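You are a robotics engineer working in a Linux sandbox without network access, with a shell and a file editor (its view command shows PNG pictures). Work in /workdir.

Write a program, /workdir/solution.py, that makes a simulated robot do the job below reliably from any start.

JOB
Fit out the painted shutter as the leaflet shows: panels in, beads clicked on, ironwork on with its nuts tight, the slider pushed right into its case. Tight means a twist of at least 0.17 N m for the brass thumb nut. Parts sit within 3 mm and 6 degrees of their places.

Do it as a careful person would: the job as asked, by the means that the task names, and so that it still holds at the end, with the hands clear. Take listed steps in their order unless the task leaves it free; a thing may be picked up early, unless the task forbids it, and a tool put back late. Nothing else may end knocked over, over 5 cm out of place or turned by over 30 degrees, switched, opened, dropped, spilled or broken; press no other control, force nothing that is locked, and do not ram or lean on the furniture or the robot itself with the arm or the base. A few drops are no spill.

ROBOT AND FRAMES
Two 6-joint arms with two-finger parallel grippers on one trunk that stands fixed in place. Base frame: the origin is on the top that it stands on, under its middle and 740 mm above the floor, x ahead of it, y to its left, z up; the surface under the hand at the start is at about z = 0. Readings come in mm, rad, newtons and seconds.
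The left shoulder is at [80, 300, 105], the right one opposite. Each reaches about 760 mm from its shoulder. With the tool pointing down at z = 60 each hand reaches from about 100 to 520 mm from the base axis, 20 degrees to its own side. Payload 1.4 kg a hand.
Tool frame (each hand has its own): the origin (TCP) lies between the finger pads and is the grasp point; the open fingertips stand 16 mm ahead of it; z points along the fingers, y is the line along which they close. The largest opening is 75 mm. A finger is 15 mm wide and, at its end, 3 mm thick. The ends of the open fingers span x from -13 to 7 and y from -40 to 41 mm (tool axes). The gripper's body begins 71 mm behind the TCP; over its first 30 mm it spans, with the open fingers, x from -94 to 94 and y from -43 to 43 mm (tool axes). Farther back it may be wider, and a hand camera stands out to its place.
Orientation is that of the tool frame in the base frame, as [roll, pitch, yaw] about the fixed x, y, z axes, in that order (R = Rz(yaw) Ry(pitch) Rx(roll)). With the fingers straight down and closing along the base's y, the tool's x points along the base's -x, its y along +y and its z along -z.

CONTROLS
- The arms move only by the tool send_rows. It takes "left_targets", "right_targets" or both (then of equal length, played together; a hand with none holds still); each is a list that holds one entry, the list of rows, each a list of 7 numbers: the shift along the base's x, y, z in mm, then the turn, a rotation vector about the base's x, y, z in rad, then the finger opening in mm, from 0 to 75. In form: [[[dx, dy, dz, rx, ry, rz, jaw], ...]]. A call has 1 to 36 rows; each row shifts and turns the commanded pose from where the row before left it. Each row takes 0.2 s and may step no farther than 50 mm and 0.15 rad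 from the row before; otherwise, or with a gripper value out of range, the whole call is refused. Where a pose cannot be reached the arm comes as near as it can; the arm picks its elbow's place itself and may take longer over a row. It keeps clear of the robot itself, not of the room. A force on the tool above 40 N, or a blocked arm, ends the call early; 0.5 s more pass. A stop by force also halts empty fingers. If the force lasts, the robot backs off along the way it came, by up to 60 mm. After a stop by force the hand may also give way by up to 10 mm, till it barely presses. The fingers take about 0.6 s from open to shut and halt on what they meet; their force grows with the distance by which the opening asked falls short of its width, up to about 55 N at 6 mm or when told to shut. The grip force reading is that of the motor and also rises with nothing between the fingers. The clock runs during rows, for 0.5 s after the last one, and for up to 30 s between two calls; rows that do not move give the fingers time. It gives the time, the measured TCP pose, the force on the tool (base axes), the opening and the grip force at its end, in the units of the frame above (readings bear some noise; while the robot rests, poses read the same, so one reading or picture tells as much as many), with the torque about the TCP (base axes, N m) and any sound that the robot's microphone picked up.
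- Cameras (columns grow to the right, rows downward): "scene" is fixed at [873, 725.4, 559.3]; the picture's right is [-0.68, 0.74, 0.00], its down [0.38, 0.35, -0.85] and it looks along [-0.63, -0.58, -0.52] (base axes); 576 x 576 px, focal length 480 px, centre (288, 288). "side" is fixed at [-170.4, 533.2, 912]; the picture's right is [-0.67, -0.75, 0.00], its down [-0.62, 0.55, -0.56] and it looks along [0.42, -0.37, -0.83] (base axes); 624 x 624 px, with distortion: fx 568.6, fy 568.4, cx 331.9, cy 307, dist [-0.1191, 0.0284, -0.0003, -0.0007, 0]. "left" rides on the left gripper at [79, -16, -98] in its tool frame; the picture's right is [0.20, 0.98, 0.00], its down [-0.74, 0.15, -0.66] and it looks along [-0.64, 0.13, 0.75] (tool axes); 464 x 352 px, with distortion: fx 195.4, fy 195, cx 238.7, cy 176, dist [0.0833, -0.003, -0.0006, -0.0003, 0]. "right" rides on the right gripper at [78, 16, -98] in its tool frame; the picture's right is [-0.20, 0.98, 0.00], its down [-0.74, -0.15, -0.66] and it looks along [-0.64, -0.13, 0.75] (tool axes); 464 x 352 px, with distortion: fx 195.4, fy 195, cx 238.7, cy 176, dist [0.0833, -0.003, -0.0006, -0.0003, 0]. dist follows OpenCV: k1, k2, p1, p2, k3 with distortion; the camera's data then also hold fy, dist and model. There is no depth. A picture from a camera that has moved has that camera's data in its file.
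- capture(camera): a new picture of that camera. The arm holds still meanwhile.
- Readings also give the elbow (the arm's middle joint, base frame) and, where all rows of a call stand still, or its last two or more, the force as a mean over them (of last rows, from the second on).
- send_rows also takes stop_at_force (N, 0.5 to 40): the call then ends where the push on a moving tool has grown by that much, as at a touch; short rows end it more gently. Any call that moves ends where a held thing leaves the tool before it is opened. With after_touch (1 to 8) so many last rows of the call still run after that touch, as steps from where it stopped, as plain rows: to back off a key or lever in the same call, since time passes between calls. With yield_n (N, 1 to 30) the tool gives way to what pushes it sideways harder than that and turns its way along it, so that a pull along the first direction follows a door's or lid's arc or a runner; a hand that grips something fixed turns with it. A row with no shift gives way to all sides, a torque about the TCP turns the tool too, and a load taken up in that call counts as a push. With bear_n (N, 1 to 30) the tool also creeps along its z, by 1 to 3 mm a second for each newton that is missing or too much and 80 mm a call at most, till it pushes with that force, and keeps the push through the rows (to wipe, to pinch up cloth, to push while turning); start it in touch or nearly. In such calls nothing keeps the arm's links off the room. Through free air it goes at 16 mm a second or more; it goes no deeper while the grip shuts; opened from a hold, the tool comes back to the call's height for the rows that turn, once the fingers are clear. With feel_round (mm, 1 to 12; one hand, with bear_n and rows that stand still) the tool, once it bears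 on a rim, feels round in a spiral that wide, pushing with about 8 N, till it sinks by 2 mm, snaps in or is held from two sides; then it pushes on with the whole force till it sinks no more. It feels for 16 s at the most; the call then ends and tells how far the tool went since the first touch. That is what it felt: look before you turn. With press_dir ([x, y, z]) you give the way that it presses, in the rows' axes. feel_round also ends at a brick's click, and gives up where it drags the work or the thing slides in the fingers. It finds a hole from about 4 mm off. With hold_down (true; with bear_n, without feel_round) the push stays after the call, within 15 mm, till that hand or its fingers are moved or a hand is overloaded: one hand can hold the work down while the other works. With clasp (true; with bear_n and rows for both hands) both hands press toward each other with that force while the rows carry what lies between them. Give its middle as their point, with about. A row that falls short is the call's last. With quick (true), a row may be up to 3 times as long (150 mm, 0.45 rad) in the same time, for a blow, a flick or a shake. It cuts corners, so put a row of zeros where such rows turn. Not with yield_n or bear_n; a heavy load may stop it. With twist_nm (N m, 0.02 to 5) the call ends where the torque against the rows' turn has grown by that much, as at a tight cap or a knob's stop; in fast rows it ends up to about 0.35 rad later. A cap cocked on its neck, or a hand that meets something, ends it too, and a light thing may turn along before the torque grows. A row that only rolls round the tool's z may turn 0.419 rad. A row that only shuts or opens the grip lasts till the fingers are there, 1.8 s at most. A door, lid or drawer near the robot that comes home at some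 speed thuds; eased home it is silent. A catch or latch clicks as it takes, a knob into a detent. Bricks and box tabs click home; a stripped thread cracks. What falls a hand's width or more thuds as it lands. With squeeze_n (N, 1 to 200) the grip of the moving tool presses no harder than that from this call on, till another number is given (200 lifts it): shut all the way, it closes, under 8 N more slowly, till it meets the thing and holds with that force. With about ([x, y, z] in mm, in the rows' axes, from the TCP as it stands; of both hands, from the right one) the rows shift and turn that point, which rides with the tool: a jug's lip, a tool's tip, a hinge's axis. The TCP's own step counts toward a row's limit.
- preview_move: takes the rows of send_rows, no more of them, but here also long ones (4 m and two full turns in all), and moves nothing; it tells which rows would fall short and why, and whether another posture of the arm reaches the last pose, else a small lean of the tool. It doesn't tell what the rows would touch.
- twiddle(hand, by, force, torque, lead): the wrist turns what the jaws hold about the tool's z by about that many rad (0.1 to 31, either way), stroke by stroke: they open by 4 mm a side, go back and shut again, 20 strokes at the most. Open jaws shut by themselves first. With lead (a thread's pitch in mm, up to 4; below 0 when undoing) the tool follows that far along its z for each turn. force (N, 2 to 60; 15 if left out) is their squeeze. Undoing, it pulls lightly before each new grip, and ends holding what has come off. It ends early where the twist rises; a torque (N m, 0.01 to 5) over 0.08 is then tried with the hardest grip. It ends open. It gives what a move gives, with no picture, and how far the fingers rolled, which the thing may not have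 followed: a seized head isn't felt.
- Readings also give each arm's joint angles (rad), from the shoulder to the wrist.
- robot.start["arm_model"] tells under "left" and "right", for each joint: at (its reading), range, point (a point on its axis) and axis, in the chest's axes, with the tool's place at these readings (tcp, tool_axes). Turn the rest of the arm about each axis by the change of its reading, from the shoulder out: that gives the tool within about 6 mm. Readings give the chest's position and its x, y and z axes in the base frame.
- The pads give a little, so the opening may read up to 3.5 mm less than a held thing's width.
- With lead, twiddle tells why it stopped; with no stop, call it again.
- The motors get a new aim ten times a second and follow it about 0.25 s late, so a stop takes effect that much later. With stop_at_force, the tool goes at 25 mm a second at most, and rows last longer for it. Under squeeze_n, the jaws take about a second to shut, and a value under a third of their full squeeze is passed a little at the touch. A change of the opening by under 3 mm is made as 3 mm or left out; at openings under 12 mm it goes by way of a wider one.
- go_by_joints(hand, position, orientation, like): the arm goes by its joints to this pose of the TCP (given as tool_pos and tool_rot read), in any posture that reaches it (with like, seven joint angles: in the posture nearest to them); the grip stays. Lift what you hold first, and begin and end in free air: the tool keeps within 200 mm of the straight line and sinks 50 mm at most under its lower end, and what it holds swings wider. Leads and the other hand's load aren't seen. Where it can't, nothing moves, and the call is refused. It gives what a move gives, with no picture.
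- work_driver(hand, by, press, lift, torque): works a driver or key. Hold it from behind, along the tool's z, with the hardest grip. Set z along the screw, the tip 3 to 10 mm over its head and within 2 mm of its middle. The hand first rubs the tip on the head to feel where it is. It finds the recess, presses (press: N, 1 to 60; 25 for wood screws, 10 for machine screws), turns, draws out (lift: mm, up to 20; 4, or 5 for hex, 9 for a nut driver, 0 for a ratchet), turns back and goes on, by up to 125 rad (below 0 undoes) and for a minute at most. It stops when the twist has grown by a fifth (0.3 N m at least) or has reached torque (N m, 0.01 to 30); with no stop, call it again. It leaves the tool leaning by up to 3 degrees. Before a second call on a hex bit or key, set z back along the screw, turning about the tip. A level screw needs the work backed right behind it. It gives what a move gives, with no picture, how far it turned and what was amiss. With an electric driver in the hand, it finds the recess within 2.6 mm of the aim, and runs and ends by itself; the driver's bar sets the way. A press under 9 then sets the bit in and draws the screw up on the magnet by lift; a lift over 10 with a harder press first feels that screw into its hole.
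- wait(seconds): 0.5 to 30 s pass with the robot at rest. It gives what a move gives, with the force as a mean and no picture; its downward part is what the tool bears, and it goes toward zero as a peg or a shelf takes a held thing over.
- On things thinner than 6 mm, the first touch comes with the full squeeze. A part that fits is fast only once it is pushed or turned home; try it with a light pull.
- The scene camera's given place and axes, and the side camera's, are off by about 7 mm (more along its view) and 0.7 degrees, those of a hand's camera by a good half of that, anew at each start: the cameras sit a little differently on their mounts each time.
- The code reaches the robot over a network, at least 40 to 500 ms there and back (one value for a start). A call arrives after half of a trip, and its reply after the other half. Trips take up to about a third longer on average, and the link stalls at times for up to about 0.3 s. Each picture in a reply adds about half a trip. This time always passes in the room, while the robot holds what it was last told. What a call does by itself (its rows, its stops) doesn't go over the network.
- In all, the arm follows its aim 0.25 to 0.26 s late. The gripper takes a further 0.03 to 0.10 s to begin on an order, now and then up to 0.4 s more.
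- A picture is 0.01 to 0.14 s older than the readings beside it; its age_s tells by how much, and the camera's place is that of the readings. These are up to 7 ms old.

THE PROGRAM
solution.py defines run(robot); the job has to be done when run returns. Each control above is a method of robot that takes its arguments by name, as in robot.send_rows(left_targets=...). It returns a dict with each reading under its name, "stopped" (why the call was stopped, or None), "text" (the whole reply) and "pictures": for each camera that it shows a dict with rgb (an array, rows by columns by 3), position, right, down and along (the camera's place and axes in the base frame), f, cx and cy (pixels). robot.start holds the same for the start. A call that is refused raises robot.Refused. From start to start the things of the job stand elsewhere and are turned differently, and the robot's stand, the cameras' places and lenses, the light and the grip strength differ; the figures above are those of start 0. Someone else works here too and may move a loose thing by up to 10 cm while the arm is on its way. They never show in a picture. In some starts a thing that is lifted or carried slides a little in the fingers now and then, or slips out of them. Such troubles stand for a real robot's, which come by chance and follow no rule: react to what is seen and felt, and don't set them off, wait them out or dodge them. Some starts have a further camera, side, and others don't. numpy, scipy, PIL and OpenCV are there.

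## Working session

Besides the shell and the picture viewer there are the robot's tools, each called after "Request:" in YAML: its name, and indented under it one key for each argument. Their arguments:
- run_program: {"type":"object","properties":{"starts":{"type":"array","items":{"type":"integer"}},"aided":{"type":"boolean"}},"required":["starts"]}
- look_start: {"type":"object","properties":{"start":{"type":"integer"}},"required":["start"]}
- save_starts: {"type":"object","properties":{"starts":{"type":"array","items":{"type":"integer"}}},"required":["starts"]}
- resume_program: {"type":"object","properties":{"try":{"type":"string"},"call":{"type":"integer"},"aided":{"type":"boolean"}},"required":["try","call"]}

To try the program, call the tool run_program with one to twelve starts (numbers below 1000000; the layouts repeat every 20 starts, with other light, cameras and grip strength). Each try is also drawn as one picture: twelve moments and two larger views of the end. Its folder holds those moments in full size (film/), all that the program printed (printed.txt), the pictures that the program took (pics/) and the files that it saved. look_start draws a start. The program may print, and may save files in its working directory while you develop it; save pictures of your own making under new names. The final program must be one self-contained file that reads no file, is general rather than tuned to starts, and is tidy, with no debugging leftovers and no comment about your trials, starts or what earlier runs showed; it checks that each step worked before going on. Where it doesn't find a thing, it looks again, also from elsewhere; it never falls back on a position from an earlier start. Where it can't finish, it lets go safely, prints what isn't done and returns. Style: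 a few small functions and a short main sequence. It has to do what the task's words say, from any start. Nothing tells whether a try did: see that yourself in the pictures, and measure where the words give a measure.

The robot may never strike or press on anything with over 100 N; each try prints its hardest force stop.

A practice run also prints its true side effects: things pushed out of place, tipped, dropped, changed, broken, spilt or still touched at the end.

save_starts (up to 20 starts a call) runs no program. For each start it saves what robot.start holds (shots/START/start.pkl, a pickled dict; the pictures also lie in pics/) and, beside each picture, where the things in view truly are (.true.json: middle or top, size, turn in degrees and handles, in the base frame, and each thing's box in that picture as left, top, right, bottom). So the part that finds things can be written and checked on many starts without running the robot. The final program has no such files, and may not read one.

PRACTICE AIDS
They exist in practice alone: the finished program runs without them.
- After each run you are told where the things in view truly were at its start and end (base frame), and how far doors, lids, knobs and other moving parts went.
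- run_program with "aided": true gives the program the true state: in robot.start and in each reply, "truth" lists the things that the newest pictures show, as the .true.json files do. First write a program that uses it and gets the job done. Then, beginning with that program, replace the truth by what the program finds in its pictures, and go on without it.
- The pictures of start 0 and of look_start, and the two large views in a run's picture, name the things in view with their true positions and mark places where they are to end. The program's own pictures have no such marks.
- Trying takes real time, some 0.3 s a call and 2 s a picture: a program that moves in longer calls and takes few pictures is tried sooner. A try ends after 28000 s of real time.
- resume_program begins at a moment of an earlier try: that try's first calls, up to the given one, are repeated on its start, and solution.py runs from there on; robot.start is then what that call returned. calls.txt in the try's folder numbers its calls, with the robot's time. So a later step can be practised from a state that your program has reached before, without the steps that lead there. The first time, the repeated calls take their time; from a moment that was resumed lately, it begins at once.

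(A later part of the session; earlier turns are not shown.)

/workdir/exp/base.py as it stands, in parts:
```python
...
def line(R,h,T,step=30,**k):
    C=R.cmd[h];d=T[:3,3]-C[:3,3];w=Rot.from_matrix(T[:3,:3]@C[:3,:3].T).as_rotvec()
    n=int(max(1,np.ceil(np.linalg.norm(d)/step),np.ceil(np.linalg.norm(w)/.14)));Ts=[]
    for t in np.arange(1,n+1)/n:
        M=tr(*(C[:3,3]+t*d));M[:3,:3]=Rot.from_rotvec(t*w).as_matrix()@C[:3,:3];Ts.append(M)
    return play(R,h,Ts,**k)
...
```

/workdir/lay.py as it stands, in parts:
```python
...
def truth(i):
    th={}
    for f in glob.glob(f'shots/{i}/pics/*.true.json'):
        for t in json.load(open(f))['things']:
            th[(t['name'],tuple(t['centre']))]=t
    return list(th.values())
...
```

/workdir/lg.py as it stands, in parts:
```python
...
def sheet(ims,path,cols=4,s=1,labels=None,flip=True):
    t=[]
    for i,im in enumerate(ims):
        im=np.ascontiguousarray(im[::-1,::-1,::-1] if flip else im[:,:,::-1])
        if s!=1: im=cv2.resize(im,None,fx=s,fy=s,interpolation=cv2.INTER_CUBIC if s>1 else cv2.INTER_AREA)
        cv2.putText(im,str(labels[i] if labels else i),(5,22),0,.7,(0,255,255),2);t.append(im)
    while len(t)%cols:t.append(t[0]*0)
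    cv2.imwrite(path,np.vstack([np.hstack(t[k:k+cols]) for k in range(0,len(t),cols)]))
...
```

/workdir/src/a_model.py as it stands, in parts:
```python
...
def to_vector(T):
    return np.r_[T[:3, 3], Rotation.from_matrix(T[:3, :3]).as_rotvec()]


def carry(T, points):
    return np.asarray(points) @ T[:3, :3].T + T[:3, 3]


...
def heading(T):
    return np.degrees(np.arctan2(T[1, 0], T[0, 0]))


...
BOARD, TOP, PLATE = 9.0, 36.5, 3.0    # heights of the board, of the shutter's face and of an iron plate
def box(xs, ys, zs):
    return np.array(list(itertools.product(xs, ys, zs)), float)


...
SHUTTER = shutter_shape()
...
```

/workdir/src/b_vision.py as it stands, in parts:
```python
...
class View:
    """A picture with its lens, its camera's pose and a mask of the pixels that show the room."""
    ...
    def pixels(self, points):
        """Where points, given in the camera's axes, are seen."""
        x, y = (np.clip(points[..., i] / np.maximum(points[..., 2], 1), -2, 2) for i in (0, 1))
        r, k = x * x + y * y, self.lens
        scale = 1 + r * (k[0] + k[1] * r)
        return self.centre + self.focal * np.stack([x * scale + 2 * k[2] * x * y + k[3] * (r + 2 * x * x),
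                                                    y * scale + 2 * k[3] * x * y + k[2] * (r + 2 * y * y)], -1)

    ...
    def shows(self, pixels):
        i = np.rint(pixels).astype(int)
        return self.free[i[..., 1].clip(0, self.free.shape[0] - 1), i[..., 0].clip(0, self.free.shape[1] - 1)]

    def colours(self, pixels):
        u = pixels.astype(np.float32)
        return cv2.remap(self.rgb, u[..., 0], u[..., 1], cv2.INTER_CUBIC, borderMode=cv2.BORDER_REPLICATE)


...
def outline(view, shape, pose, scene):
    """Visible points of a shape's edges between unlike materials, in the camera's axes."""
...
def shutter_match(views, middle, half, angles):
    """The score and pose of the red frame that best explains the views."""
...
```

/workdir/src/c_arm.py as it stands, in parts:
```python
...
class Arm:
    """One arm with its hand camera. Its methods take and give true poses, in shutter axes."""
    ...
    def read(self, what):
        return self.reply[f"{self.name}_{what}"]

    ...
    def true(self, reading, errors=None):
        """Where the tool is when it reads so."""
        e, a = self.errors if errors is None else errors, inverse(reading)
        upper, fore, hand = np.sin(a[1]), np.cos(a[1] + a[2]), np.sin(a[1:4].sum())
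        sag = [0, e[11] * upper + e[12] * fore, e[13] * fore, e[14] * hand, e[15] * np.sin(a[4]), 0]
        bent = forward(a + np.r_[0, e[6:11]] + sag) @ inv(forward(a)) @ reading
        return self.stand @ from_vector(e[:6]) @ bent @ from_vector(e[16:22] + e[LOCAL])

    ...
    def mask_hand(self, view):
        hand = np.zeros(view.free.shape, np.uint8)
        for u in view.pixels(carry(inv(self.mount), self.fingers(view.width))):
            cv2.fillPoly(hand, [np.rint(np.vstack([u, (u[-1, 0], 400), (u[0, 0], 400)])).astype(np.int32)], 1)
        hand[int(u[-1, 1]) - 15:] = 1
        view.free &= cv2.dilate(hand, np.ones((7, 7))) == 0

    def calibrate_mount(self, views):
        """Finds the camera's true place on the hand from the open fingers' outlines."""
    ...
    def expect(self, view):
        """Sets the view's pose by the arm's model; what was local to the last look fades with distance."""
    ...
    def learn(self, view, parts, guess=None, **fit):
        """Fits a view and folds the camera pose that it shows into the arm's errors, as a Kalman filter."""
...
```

View /workdir/start0/pics/000_scene.png

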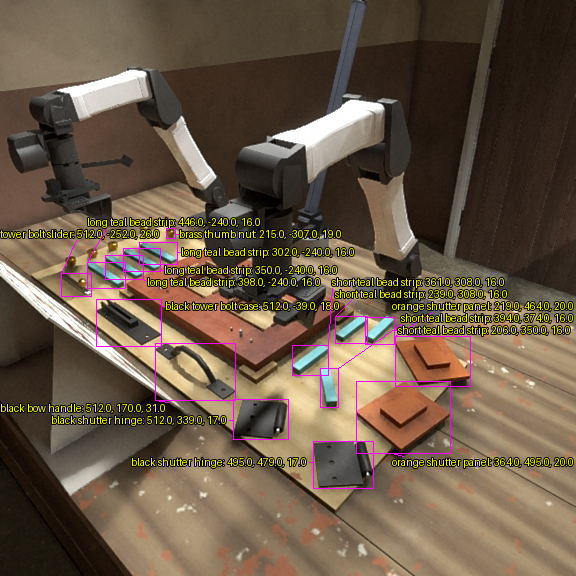

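View /workdir/v/lay.png

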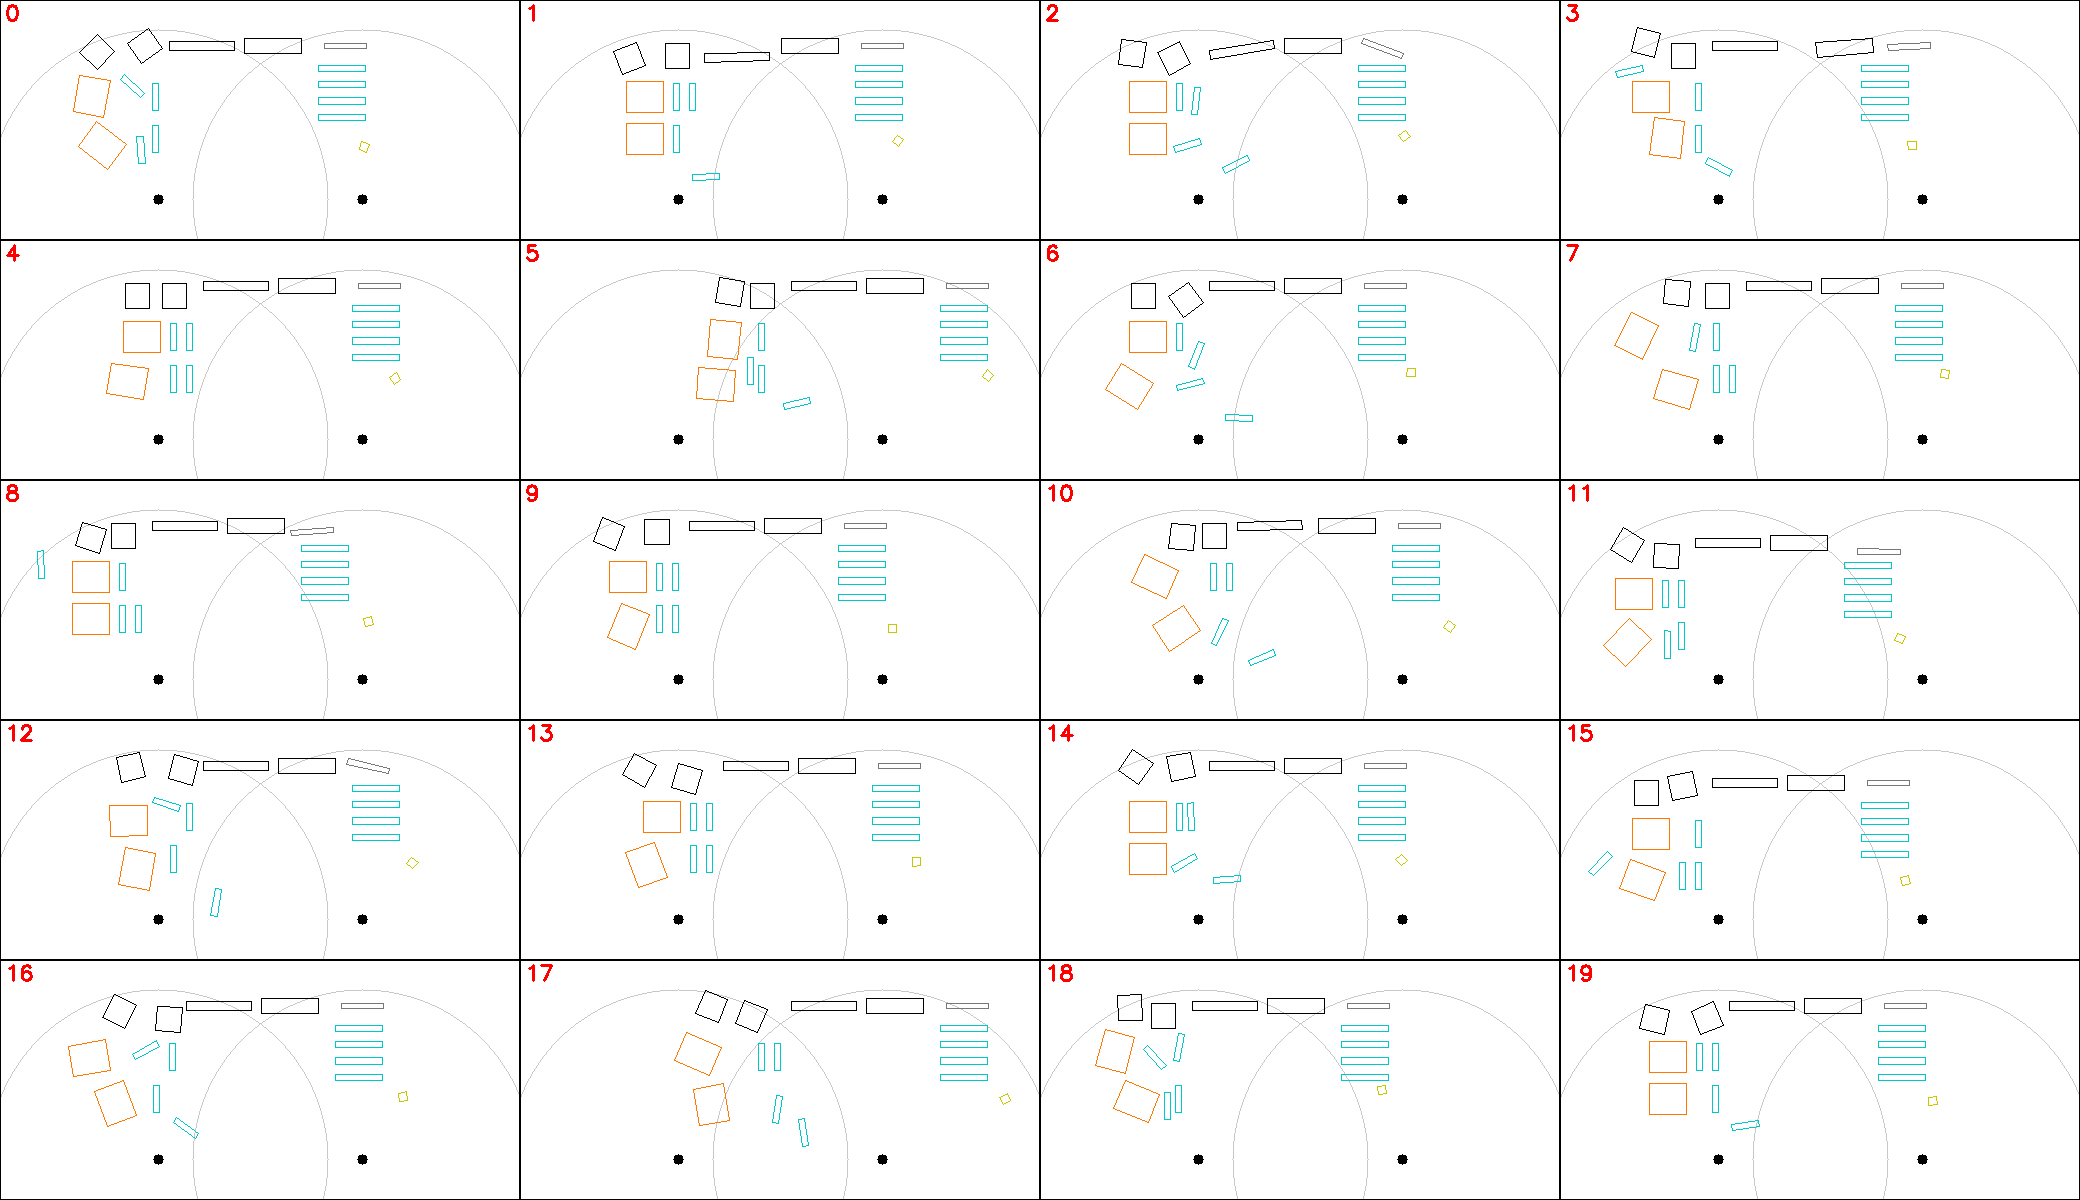

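Request:
run_program:
  starts: [0,5,11]

```text
start 0: the program ran to its end; ended at 112 s after 51 calls; force stops 0; side effects: none; picture: runs/004_start0/film.png
truly, at the start (base frame, mm): orange shutter panel middle [219.0, 464.0, 20.0], turned -128.0 degrees; orange shutter panel middle [364.0, 495.0, 20.0], turned 170.0 degrees; black shutter hinge middle [495.0, 479.0, 17.0], turned 46.0 degrees; black shutter hinge middle [512.0, 339.0, 17.0], turned 35.0 degrees; black bow handle middle [512.0, 170.0, 31.0], turned -90.0 degrees; black tower bolt case middle [512.0, -39.0, 18.0], turned -90.0 degrees; tower bolt slider middle [512.0, -252.0, 26.0], turned -90.0 degrees; long teal bead strip middle [302.0, -240.0, 16.0], turned -90.0 degrees; long teal bead strip middle [350.0, -240.0, 16.0], turned -90.0 degrees; long teal bead strip middle [398.0, -240.0, 16.0], turned -90.0 degrees; long teal bead strip middle [446.0, -240.0, 16.0], turned -90.0 degrees; short teal bead strip middle [206.0, 350.0, 16.0], turned -86.0 degrees; short teal bead strip middle [239.0, 308.0, 16.0], turned -90.0 degrees; short teal bead strip middle [394.0, 374.0, 16.0], turned -43.0 degrees; short teal bead strip middle [361.0, 308.0, 16.0], turned -90.0 degrees; brass thumb nut middle [215.0, -307.0, 19.0], turned 72.0 degrees
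truly, at the end (base frame, mm): orange shutter panel middle [219.0, 464.0, 20.0], turned -128.0 degrees; orange shutter panel middle [364.0, 495.0, 20.0], turned 170.0 degrees; black shutter hinge middle [495.0, 479.0, 17.0], turned 46.0 degrees; black shutter hinge middle [512.0, 339.0, 17.0], turned 35.0 degrees; black bow handle middle [512.0, 170.0, 31.0], turned -90.0 degrees; black tower bolt case middle [512.0, -39.0, 18.0], turned -90.0 degrees; tower bolt slider middle [512.0, -252.0, 26.0], turned -90.0 degrees; long teal bead strip middle [302.0, -240.0, 16.0], turned -90.0 degrees; long teal bead strip middle [350.0, -240.0, 16.0], turned -90.0 degrees; long teal bead strip middle [398.0, -240.0, 16.0], turned -90.0 degrees; long teal bead strip middle [446.0, -240.0, 16.0], turned -90.0 degrees; short teal bead strip middle [206.0, 350.0, 16.0], turned -86.0 degrees; short teal bead strip middle [239.0, 308.0, 16.0], turned -90.0 degrees; short teal bead strip middle [394.0, 374.0, 16.0], turned -43.0 degrees; short teal bead strip middle [361.0, 308.0, 16.0], turned -90.0 degrees; brass thumb nut middle [215.0, -307.0, 19.0], turned 72.0 degrees
left 60 0.13 None; left 20 0.13 None; left -20 0.13 None; left -55 0.13 None; left -55 0.1 None; left -75 0.08 None; left -35 0.08 None; left 0 0.08 None; left 25 0.08 None; left 60 0.08 None; right 60 0.13 None; right 20 0.13 None; right -20 0.13 None; right -55 0.13 None; right -55 0.1 None; right -75 0.08 None; right -35 0.08 None; right 0 0.08 None; right 25 0.08 None; right 60 0.08 None;

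start 5: the program ran to its end; ended at 112 s after 51 calls; force stops 0; side effects: none; picture: runs/004_start5/film.png
truly, at the start (base frame, mm): orange shutter panel middle [222.0, 189.0, 20.0], turned 86.0 degrees; orange shutter panel middle [354.0, 164.0, 20.0], turned -6.0 degrees; black shutter hinge middle [494.0, 147.0, 17.0], turned 81.0 degrees; black shutter hinge middle [482.0, 52.0, 17.0], turned -90.0 degrees; black bow handle middle [512.0, -130.0, 31.0], turned -90.0 degrees; black tower bolt case middle [512.0, -339.0, 18.0], turned -90.0 degrees; tower bolt slider middle [512.0, -552.0, 26.0], turned -90.0 degrees; long teal bead strip middle [302.0, -540.0, 16.0], turned -90.0 degrees; long teal bead strip middle [350.0, -540.0, 16.0], turned -90.0 degrees; long teal bead strip middle [398.0, -540.0, 16.0], turned -90.0 degrees; long teal bead strip middle [446.0, -540.0, 16.0], turned -90.0 degrees; short teal bead strip middle [239.0, 55.0, 16.0], turned -90.0 degrees; short teal bead strip middle [167.0, -50.0, 13.0], turned 13.0 degrees; short teal bead strip middle [361.0, 55.0, 16.0], turned -90.0 degrees; short teal bead strip middle [261.0, 87.0, 16.0], turned -91.0 degrees; brass thumb nut middle [248.0, -612.0, 19.0], turned -41.0 degrees
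truly, at the end (base frame, mm): orange shutter panel middle [222.0, 189.0, 20.0], turned 86.0 degrees; orange shutter panel middle [354.0, 164.0, 20.0], turned -6.0 degrees; black shutter hinge middle [494.0, 147.0, 17.0], turned 81.0 degrees; black shutter hinge middle [482.0, 52.0, 17.0], turned -90.0 degrees; black bow handle middle [512.0, -130.0, 31.0], turned -90.0 degrees; black tower bolt case middle [512.0, -339.0, 18.0], turned -90.0 degrees; tower bolt slider middle [512.0, -552.0, 26.0], turned -90.0 degrees; long teal bead strip middle [302.0, -540.0, 16.0], turned -90.0 degrees; long teal bead strip middle [350.0, -540.0, 16.0], turned -90.0 degrees; long teal bead strip middle [398.0, -540.0, 16.0], turned -90.0 degrees; long teal bead strip middle [446.0, -540.0, 16.0], turned -90.0 degrees; short teal bead strip middle [239.0, 55.0, 16.0], turned -90.0 degrees; short teal bead strip middle [167.0, -50.0, 13.0], turned 13.0 degrees; short teal bead strip middle [361.0, 55.0, 16.0], turned -90.0 degrees; short teal bead strip middle [261.0, 87.0, 16.0], turned -91.0 degrees; brass thumb nut middle [248.0, -612.0, 19.0], turned -41.0 degrees
left 60 0.13 None; left 20 0.13 None; left -20 0.13 None; left -55 0.13 None; left -55 0.1 None; left -75 0.08 None; left -35 0.08 None; left 0 0.08 None; left 25 0.08 None; left 60 0.08 None; right 60 0.13 None; right 20 0.13 None; right -20 0.13 None; right -55 0.13 None; right -55 0.1 None; right -75 0.08 None; right -35 0.08 None; right 0 0.08 None; right 25 0.08 None; right 60 0.08 None;

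start 11: the program ran to its end; ended at 101 s after 51 calls; force stops 0; side effects: none; picture: runs/004_start11/film.png
truly, at the start (base frame, mm): orange shutter panel middle [169.0, 566.0, 20.0], turned 136.0 degrees; orange shutter panel middle [311.0, 547.0, 20.0], turned -90.0 degrees; black shutter hinge middle [456.0, 567.0, 17.0], turned 59.0 degrees; black shutter hinge middle [424.0, 452.0, 17.0], turned -2.0 degrees; black bow handle middle [462.0, 270.0, 31.0], turned -90.0 degrees; black tower bolt case middle [462.0, 61.0, 18.0], turned -90.0 degrees; tower bolt slider middle [436.0, -173.0, 26.0], turned -91.0 degrees; long teal bead strip middle [252.0, -140.0, 16.0], turned -90.0 degrees; long teal bead strip middle [300.0, -140.0, 16.0], turned -90.0 degrees; long teal bead strip middle [348.0, -140.0, 16.0], turned -90.0 degrees; long teal bead strip middle [396.0, -140.0, 16.0], turned -90.0 degrees; short teal bead strip middle [163.0, 448.0, 16.0], turned -91.0 degrees; short teal bead strip middle [189.0, 408.0, 16.0], turned -90.0 degrees; short teal bead strip middle [311.0, 455.0, 16.0], turned -90.0 degrees; short teal bead strip middle [311.0, 408.0, 16.0], turned -90.0 degrees; brass thumb nut middle [181.0, -235.0, 19.0], turned 159.0 degrees
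truly, at the end (base frame, mm): orange shutter panel middle [169.0, 566.0, 20.0], turned 136.0 degrees; orange shutter panel middle [311.0, 547.0, 20.0], turned -90.0 degrees; black shutter hinge middle [456.0, 567.0, 17.0], turned 59.0 degrees; black shutter hinge middle [424.0, 452.0, 17.0], turned -2.0 degrees; black bow handle middle [462.0, 270.0, 31.0], turned -90.0 degrees; black tower bolt case middle [462.0, 61.0, 18.0], turned -90.0 degrees; tower bolt slider middle [436.0, -173.0, 26.0], turned -91.0 degrees; long teal bead strip middle [252.0, -140.0, 16.0], turned -90.0 degrees; long teal bead strip middle [300.0, -140.0, 16.0], turned -90.0 degrees; long teal bead strip middle [348.0, -140.0, 16.0], turned -90.0 degrees; long teal bead strip middle [396.0, -140.0, 16.0], turned -90.0 degrees; short teal bead strip middle [163.0, 448.0, 16.0], turned -91.0 degrees; short teal bead strip middle [189.0, 408.0, 16.0], turned -90.0 degrees; short teal bead strip middle [311.0, 455.0, 16.0], turned -90.0 degrees; short teal bead strip middle [311.0, 408.0, 16.0], turned -90.0 degrees; brass thumb nut middle [181.0, -235.0, 19.0], turned 159.0 degrees
left 60 0.13 None; left 20 0.13 None; left -20 0.13 None; left -55 0.13 None; left -55 0.1 None; left -75 0.08 None; left -35 0.08 None; left 0 0.08 None; left 25 0.08 None; left 60 0.08 None; right 60 0.13 stopped in row 3 (right hand): the arm was blocked (forearm on something outside); the commanded pose is now the measured one; right 20 0.13 None; right -20 0.13 None; right -55 0.13 None; right -55 0.1 None; right -75 0.08 None; right -35 0.08 None; right 0 0.08 None; right 25 0.08 None; right 60 0.08 None;
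```

View /workdir/runs/004_start11/film.png

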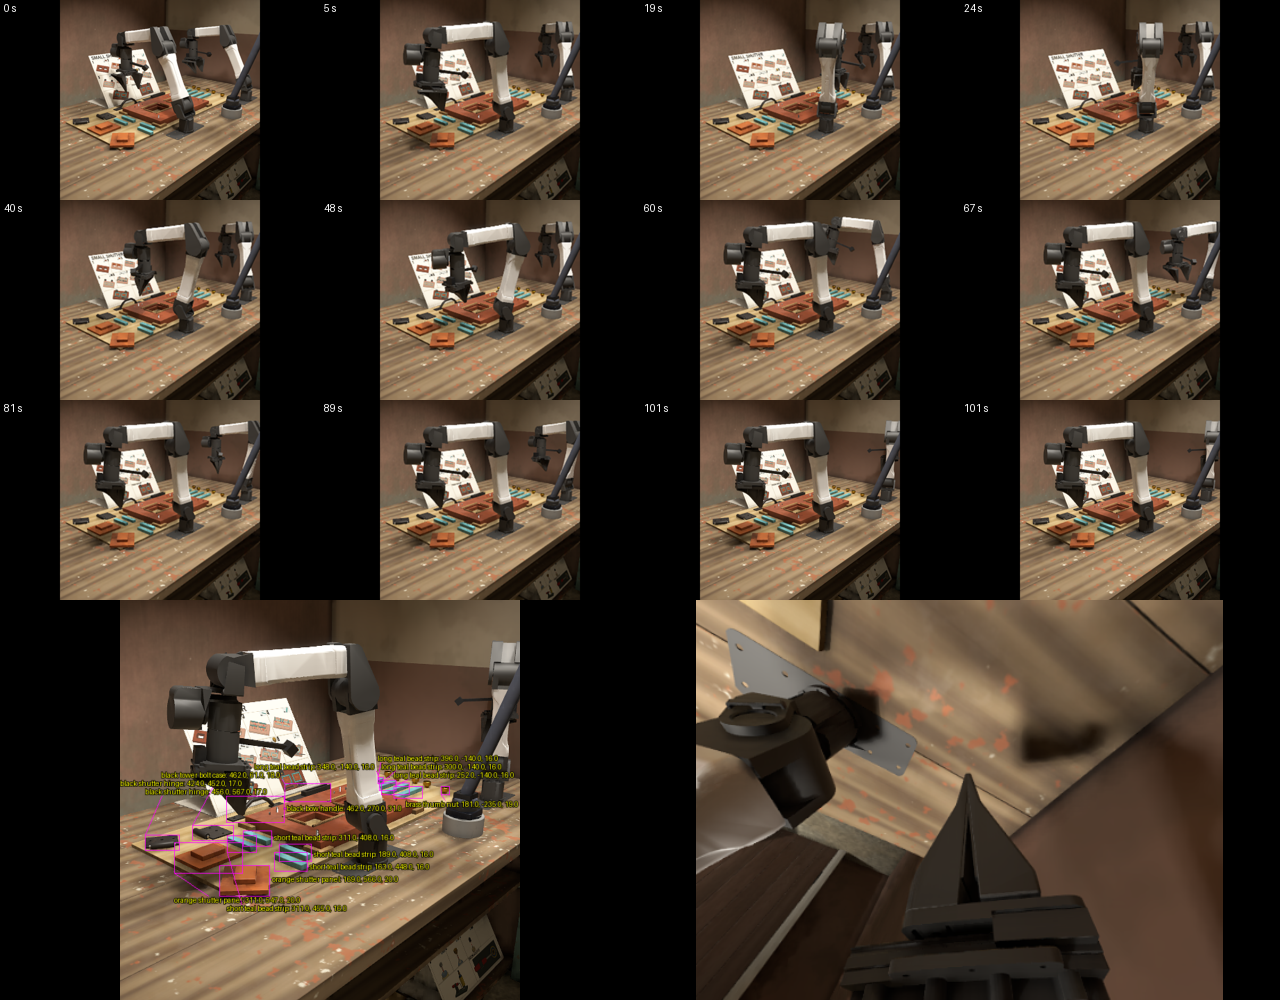

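```bash
cd /workdir && cat runs/004_start11/calls.txt | cut -c1-200 | head -40; ls runs/004_start11 runs/004_start11/film; du -sh runs/*; df -h . | tail -1
```

```text
1 2.8 s send_rows
2 5.0 s send_rows
3 6.1 s wait
4 7.3 s send_rows
5 7.4 s capture
6 9.6 s send_rows
7 9.7 s capture
8 11.9 s send_rows
9 11.9 s capture
10 14.0 s send_rows
11 14.0 s capture
12 15.5 s send_rows
13 15.5 s capture
14 18.8 s send_rows
15 18.8 s capture
16 24.2 s send_rows
17 24.3 s capture
18 32.1 s send_rows
19 34.9 s send_rows
20 35.0 s capture
21 40.4 s send_rows
22 40.5 s capture
23 48.3 s send_rows
24 51.1 s send_rows
25 51.2 s capture
26 54.2 s send_rows
27 55.2 s wait
28 56.2 s send_rows
29 56.3 s capture
30 57.9 s send_rows
31 58.0 s capture
32 60.2 s send_rows
33 60.3 s capture
34 62.4 s send_rows
35 62.5 s capture
36 63.9 s send_rows
37 64.0 s capture
38 67.2 s send_rows
39 67.3 s capture
40 72.7 s send_rows
runs/004_start11:
calls.txt
film
film.png
log.pkl
pics
printed.txt
solution.py

runs/004_start11/film:
00_0s.png
01_5s.png
02_19s.png
03_24s.png
04_40s.png
05_48s.png
06_60s.png
07_67s.png
08_81s.png
09_89s.png
10_101s.png
11_101s.png
14M	runs/002_start4
51M	runs/003_start4
24M	runs/004_start0
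25M	runs/004_start11
25M	runs/004_start5
/dev/vda        252G  1.8G   80G   3% /
```

```bash
cd /workdir && cat > lg.py.new <<'E'
import pickle,cv2,numpy as np,glob
def rundir(run,start=None):
    return glob.glob(f'/workdir/runs/{run:03d}_start{"*" if start is None else start}')[0]
def load(run,start=None):
    L=pickle.load(open(rundir(run,start)+'/log.pkl','rb'));out=[]
    for n,k,r in L:
        if 'left_tool_pos' in r:last=r
        if n=='capture':
            out.append((k['camera'],r['pictures'][k['camera']],last))
    return out
E
sed -n '/^def sheet/,$p' lg.py >> lg.py.new && mv lg.py.new lg.py && python -c "
from lg import *
P=load(4,11)
sheet([p['rgb'] for c,p,r in P[:20]],'v/a.png',cols=5,s=.8)
"
```

```text
(no output)
```

View /workdir/v/a.png

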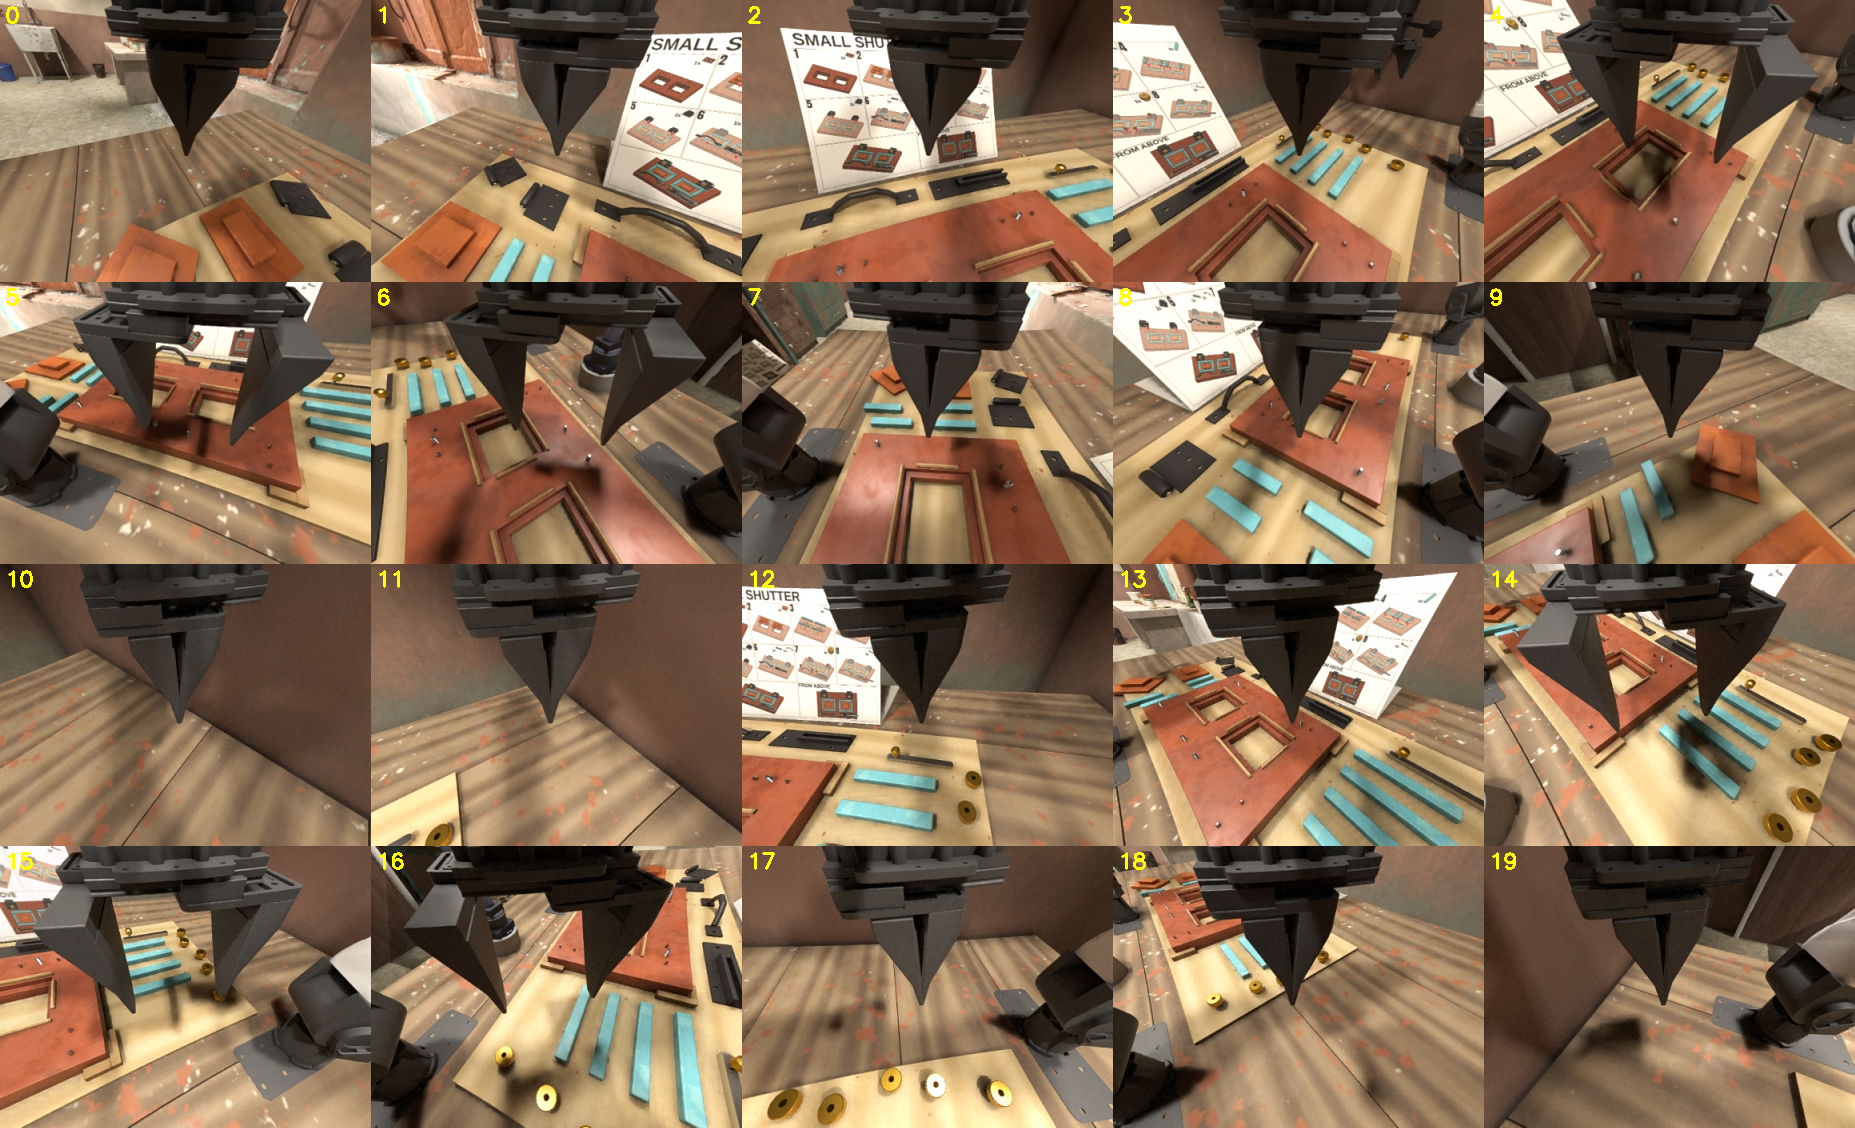

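```bash
cd /workdir && cat > off.py <<'E'
import sys,pickle,time,types
sys.path.insert(0,'/workdir')
import lg,lay
src=''.join(open(f'/workdir/src/{n}.py').read() for n in ('a_model','b_vision','c_arm'))
exec(compile(src,'src','exec'))
np.set_printoptions(precision=1,suppress=True,linewidth=170)
class Fake:
    def __init__(s,start): s.start=start
    def capture(s,camera): return {'pictures':{camera:s.pic}}
def survey(run,start):
    L=pickle.load(open(lg.rundir(run,start)+'/log.pkl','rb'));R=Fake(L[0][2])
    arms={n:Arm(R,n) for n in('left','right')};views={'left':[],'right':[],'scene':[]}
    for n,k,r in L:
        if 'left_tool_pos' in r:last=r
        if n=='capture':
            c=k['camera'];R.pic=r['pictures'][c]
            if c in arms: arms[c].reply=last;views[c].append(arms[c].capture())
            else: views[c].append(View(R.pic))
    return R,arms,views
def frame_truth(i):
    lb=[t['centre'] for t in lay.truth(i%20) if t['name'].startswith('long')]
    return min(c[0] for c in lb)+25,lb[0][1]+305
def overlay(view,parts=(),s=2,held=None,mount=None,shutter=True):
    im=cv2.resize((255*(view.rgb/255)**.75).astype(np.uint8),None,fx=s,fy=s,interpolation=cv2.INTER_CUBIC)
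    back=inv(view.pose);scene=[(SHUTTER,back)]+[(p.shape,back@p.pose) for p in parts]
    if held is not None: scene.append((held.shape,inv(mount)@held.pose))
    for k,(sh,po) in enumerate(scene):
        if k==0 and not shutter: continue
        pts=outline(view,sh,po,scene)[0]
        for u in (view.pixels(pts)+.5)*s-.5:
            cv2.circle(im,(int(round(u[0])),int(round(u[1]))),0 if s<3 else 1,(0,255,0) if k==0 else (255,0,255),-1)
    return im
E
cat > t2.py <<'E'
from off import *
import glob
for i in range(20):
    S=pickle.load(open(f'shots/{i}/start.pkl','rb'));out=[]
    for names in (['scene'],['side'],['scene','side']):
        t=time.time()
        sc,P=shutter_match([View(S['pictures'][n]) for n in names],(350,0),600,range(-12,13,3))
        out.append('%.2f %5.0f %5.0f %3.0f'%(sc,*(P[:2,3]-frame_truth(i)),heading(P)))
    print(i,frame_truth(i),' | '.join(out),round(time.time()-t,1))
E
python t2.py
```

```text
0 (327.0, 65.0) 0.73    23    22   0 | 1.28   -10    10   0 | 0.81    -7    10   0 0.1
1 (327.0, 15.0) 0.70    17    -6   0 | 1.15    -7    -3   0 | 0.82    -7    -3   0 0.1
2 (327.0, 65.0) 0.69     8    -2   3 | 1.51    -7   -17   0 | 1.05    -4   -11   0 0.1
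3 (327.0, 115.0) 0.92    -7    26   0 | 0.91     8    17   0 | 0.80     5    26   0 0.2
4 (327.0, -35.0) 0.46     2    38   0 | 0.86    17    -1   0 | 0.57    11     8   0 0.2
5 (327.0, -235.0) 1.74   -19    13   0 | 1.19     5    -8   0 | 1.15   -19     7   0 0.1
6 (327.0, 65.0) 0.44   -25    -2   0 | 1.16    -4    -8   0 | 0.75    -4    -5   0 0.1
7 (327.0, 15.0) 1.21     2   -15   0 | 1.20     2    -9   0 | 1.20     2   -12   0 0.1
8 (327.0, 115.0) 0.49     8   -13   0 | 1.36    17    17   0 | 0.83    11    -1   0 0.2
9 (327.0, 65.0) 0.94   -25    40   0 | 1.10   -19    -2   0 | 0.85   -22     4   0 0.1
10 (327.0, -35.0) 0.52    -7     8  -3 | 0.84    11    -1   0 | 0.61     5     2  -3 0.2
11 (277.0, 165.0) 0.55    31   -15   0 | 1.21    -5    27   0 | 0.73    -5    27   0 0.2
12 (327.0, -35.0) 0.68   -25    17   0 | 0.89    17    -7   0 | 0.55    17    -1   0 0.1
13 (327.0, -35.0) 0.54    38    -7   3 | 1.67     5   -10   0 | 0.94     5   -10   0 0.1
14 (327.0, 65.0) 0.56   -22    37   0 | 1.54     2     7   0 | 0.93     2    10   0 0.2
15 (277.0, 115.0) 0.78   -20    38  -3 | 1.61    -2   -10   0 | 0.94    -5    -1   0 0.2
16 (327.0, 15.0) 1.31    -1    -9   0 | 1.32   -28     9   0 | 0.94    -4     6   0 0.1
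17 (327.0, -235.0) 0.92   -16   -26   0 | 1.06    -7    -5   0 | 0.86   -10    -8   0 0.1
18 (327.0, 115.0) 1.10   -10    -1   0 | 1.45    -7    -4   0 | 1.26    -7    -4   0 0.1
19 (327.0, 65.0) 1.15    -4     1   0 | 0.90    11    10   0 | 0.93     2     4   0 0.2
```

```bash
cd /workdir && cat > t3.py <<'E'
from off import *
def frame_share(view):
    g=box(np.linspace(-125,125,7),np.linspace(-200,200,11),[TOP]);p=carry(inv(view.pose),g)
    return (view.shows(view.pixels(p))&(p[:,2]>30)).mean()
def calib(run,st,verbose=True):
    R,arms,views=survey(run,st)
    sc,P=shutter_match([View(R.start['pictures']['scene'])],(350,0),600,range(-12,13,3))
    for n,arm in arms.items():
        t=time.time()
        V=views[n];arm.calibrate_mount([v for v in V if v.width>70])
        arm.stand=inv(P)@arm.foot
        for v in V: arm.mask_hand(v);v.pose=arm.true(v.reading)@arm.mount
        order=sorted(range(len(V)),key=lambda i:-frame_share(V[i]))
        if verbose:print(st,n,'mount',to_vector(inv(arm.given_mount)@arm.mount)*(1,1,1,57,57,57),[round(frame_share(V[i]),2) for i in order])
        for k,i in enumerate(order):
            v=V[i];arm.expect(v);e=v.pose.copy();guess=None
            if k==0:
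                sc,Q=shutter_match([v],(0,0),330,range(-10,11,2));guess=inv(Q)@v.pose
                if verbose:print(' match',round(sc,2),Q[:2,3],heading(Q))
            a=arm.learn(v,[],guess,reaches=(12,8,5,3,2,2) if k<2 else (8,5,3,2,2))
            if verbose:print('  ',i,len(a),'%.2f'%(a.mean() if len(a) else 0),to_vector(inv(e)@v.pose)*(1,1,1,57,57,57))
        if verbose:print('  err',arm.errors[:3],np.degrees(arm.errors[3:16]),'%.1fs'%(time.time()-t))
    return R,arms,views
if __name__=='__main__':
    R,arms,views=calib(4,int(sys.argv[1]))
    lg.sheet([overlay(v,s=1) for v in views['left']+views['right']],'v/a.png',cols=5,s=.85)
E
python t3.py 11
```

```text
11 left mount [ 5.4 -4.4 -6.1 -0.   0.1 -0.1] [np.float64(0.65), np.float64(0.61), np.float64(0.49), np.float64(0.42), np.float64(0.42), np.float64(0.4), np.float64(0.32), np.float64(0.06), np.float64(0.03), np.float64(0.0)]
 match 0.74 [-54.  15.] 10.0
   4 580 0.81 [24.2 29.  26.5  0.9 -3.7  6.3]
   6 562 0.69 [-0.4  1.3  4.  -0.5 -0.3 -0. ]
   5 432 0.63 [ 0.7 -1.   0.8 -0.   0.1 -0.1]
   3 446 0.83 [ 0.4  0.7 -1.1  0.3  0.   0.2]
   8 339 0.75 [-1.1 -1.   1.4 -0.6 -0.2 -0.1]
   2 368 0.87 [-0.2  0.6  0.1  0.1 -0.1 -0.1]
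   7 451 0.72 [ 0.1  0.1 -0.9  0.1 -0.   0.1]
   1 129 0.64 [ 0.6 -0.4  0.1  0.   0.  -0. ]
   9 109 0.43 [-0.1 -0.2  0.3  0.1  0.   0. ]
   0 83 0.46 [-0.  -0.  -0.  -0.  -0.  -0.1]
  err [ 36.6 -18.9  -0.1] [-0.1 -1.  -0.3  0.9  0.2  0.7  0.2 -6.9  0.3  0.1  0.  -0.5 -0. ] 1.0s
11 right mount [-1.8 -0.9 -2.   0.3  0.3  0.2] [np.float64(0.91), np.float64(0.36), np.float64(0.35), np.float64(0.26), np.float64(0.19), np.float64(0.01), np.float64(0.0), np.float64(0.0), np.float64(0.0), np.float64(0.0)]
 match 1.06 [-27.  39.] 0.0
   3 561 0.70 [-46.7  12.    7.1   3.9  -0.3  -1.9]
   6 155 0.84 [-3.6 -2.1 -0.4 -0.  -0.8 -0.2]
   4 286 0.67 [-0.5 -0.3  0.7 -0.2  0.1 -0.3]
   5 203 0.58 [-1.4  0.8  1.4 -0.2 -0.1  0.2]
   2 145 0.80 [0.  0.4 1.1 0.1 0.4 0.4]
   8 99 0.54 [-2.9 -1.7 -0.2 -0.2  0.2  0.2]
   0 0 0.00 [ 0. -0. -0.  0.  0. -0.]
   1 32 0.84 [ 1.  -0.3 -0.7  0.1  0.1  0.1]
   7 95 0.87 [ 0.  -0.8 -0.2  0.1 -0.  -0.1]
   9 16 0.12 [-0.   0.1  0.1 -0.  -0.  -0. ]
  err [ 46.8 -12.3  -0.5] [ 0.9 -0.8 -0.1  0.9  1.   2.7 -0.4  1.2  0.3  0.1  0.1 -0.8 -0. ] 0.8s
```

View /workdir/v/a.png

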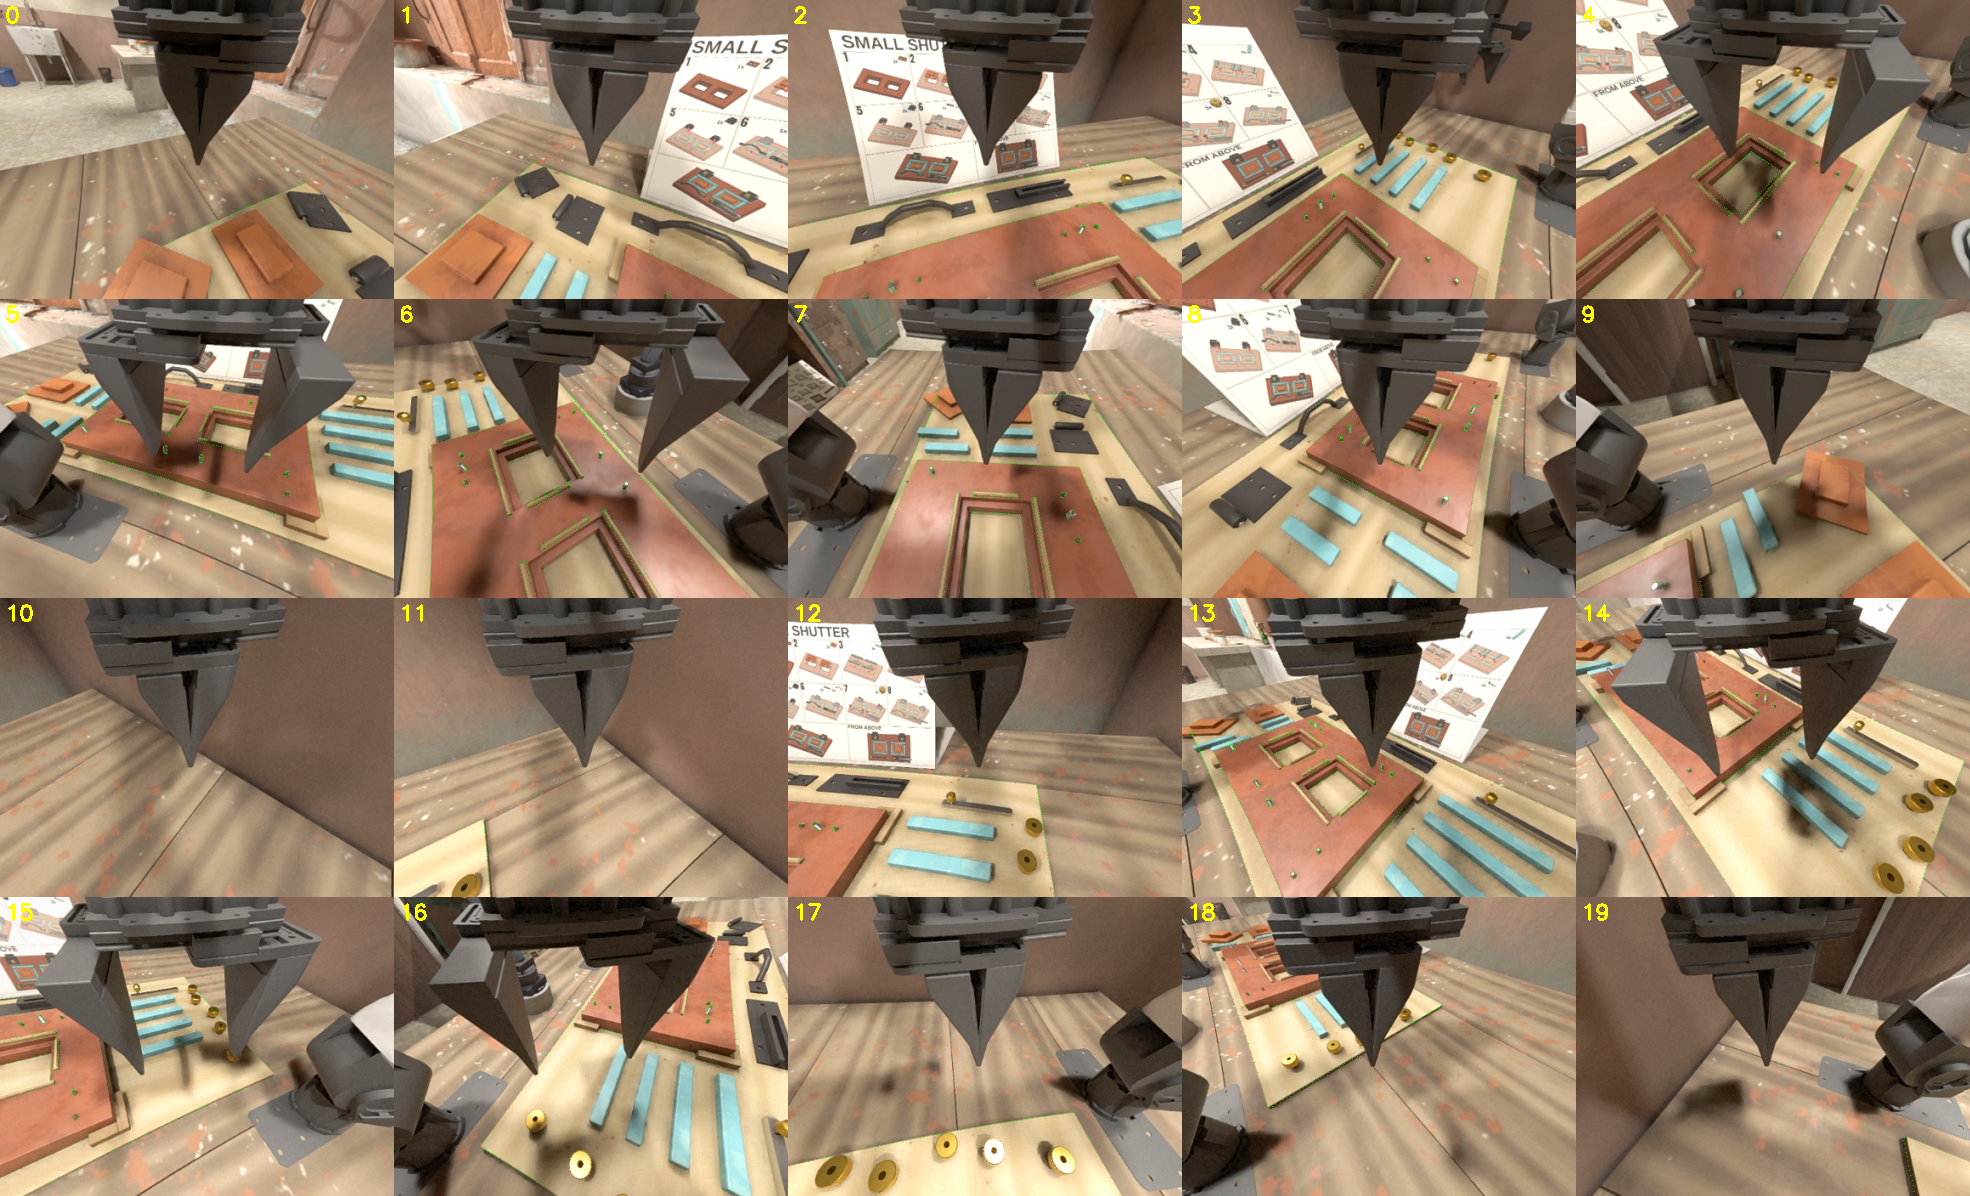

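```bash
cd /workdir && cat > t4.py <<'E'
from t3 import *
tiles=[]
for st in (11,0,5):
    R,arms,views=calib(4,st,False)
    xs=np.arange(700,-600,-4.);ys=np.arange(1100,-1100,-4.)
    g=np.stack([*np.meshgrid(xs,ys,indexing='ij'),np.zeros((len(xs),len(ys)))],-1)
    acc=np.zeros(g.shape);w=np.zeros(g.shape[:2])
    for v in views['left']+views['right']:
        p=carry(inv(v.pose),g);u=v.pixels(p);ok=v.shows(u)&(p[...,2]>30)
        ww=ok/norm(p,axis=-1)**8*1e20;acc+=v.colours(u)*ww[...,None];w+=ww
    im=(acc/(w[...,None]+1e-30)).clip(0,255).astype(np.uint8)
    for y in range(-1000,1001,100): cv2.line(im,(int((1100-y)/4),0),(int((1100-y)/4),8 if y%500 else 400),(0,255,0))
    for x in range(-500,700,100): cv2.line(im,(0,int((700-x)/4)),(8 if x else 600,int((700-x)/4)),(0,255,0))
    tiles.append(im)
    if st==11:
        V=views['left']+views['right']
        lg.sheet([V[i].rgb.astype(np.uint8) for i in (2,13,12,1)],'v/b.png',cols=2,s=2)
        pickle.dump([(v.pose,v.focal,v.centre,v.lens) for v in V],open('v/poses.pkl','wb'))
lg.sheet(tiles,'v/a.png',cols=3,flip=False,s=1.2)
E
python t4.py
```

```text
(no output)
```

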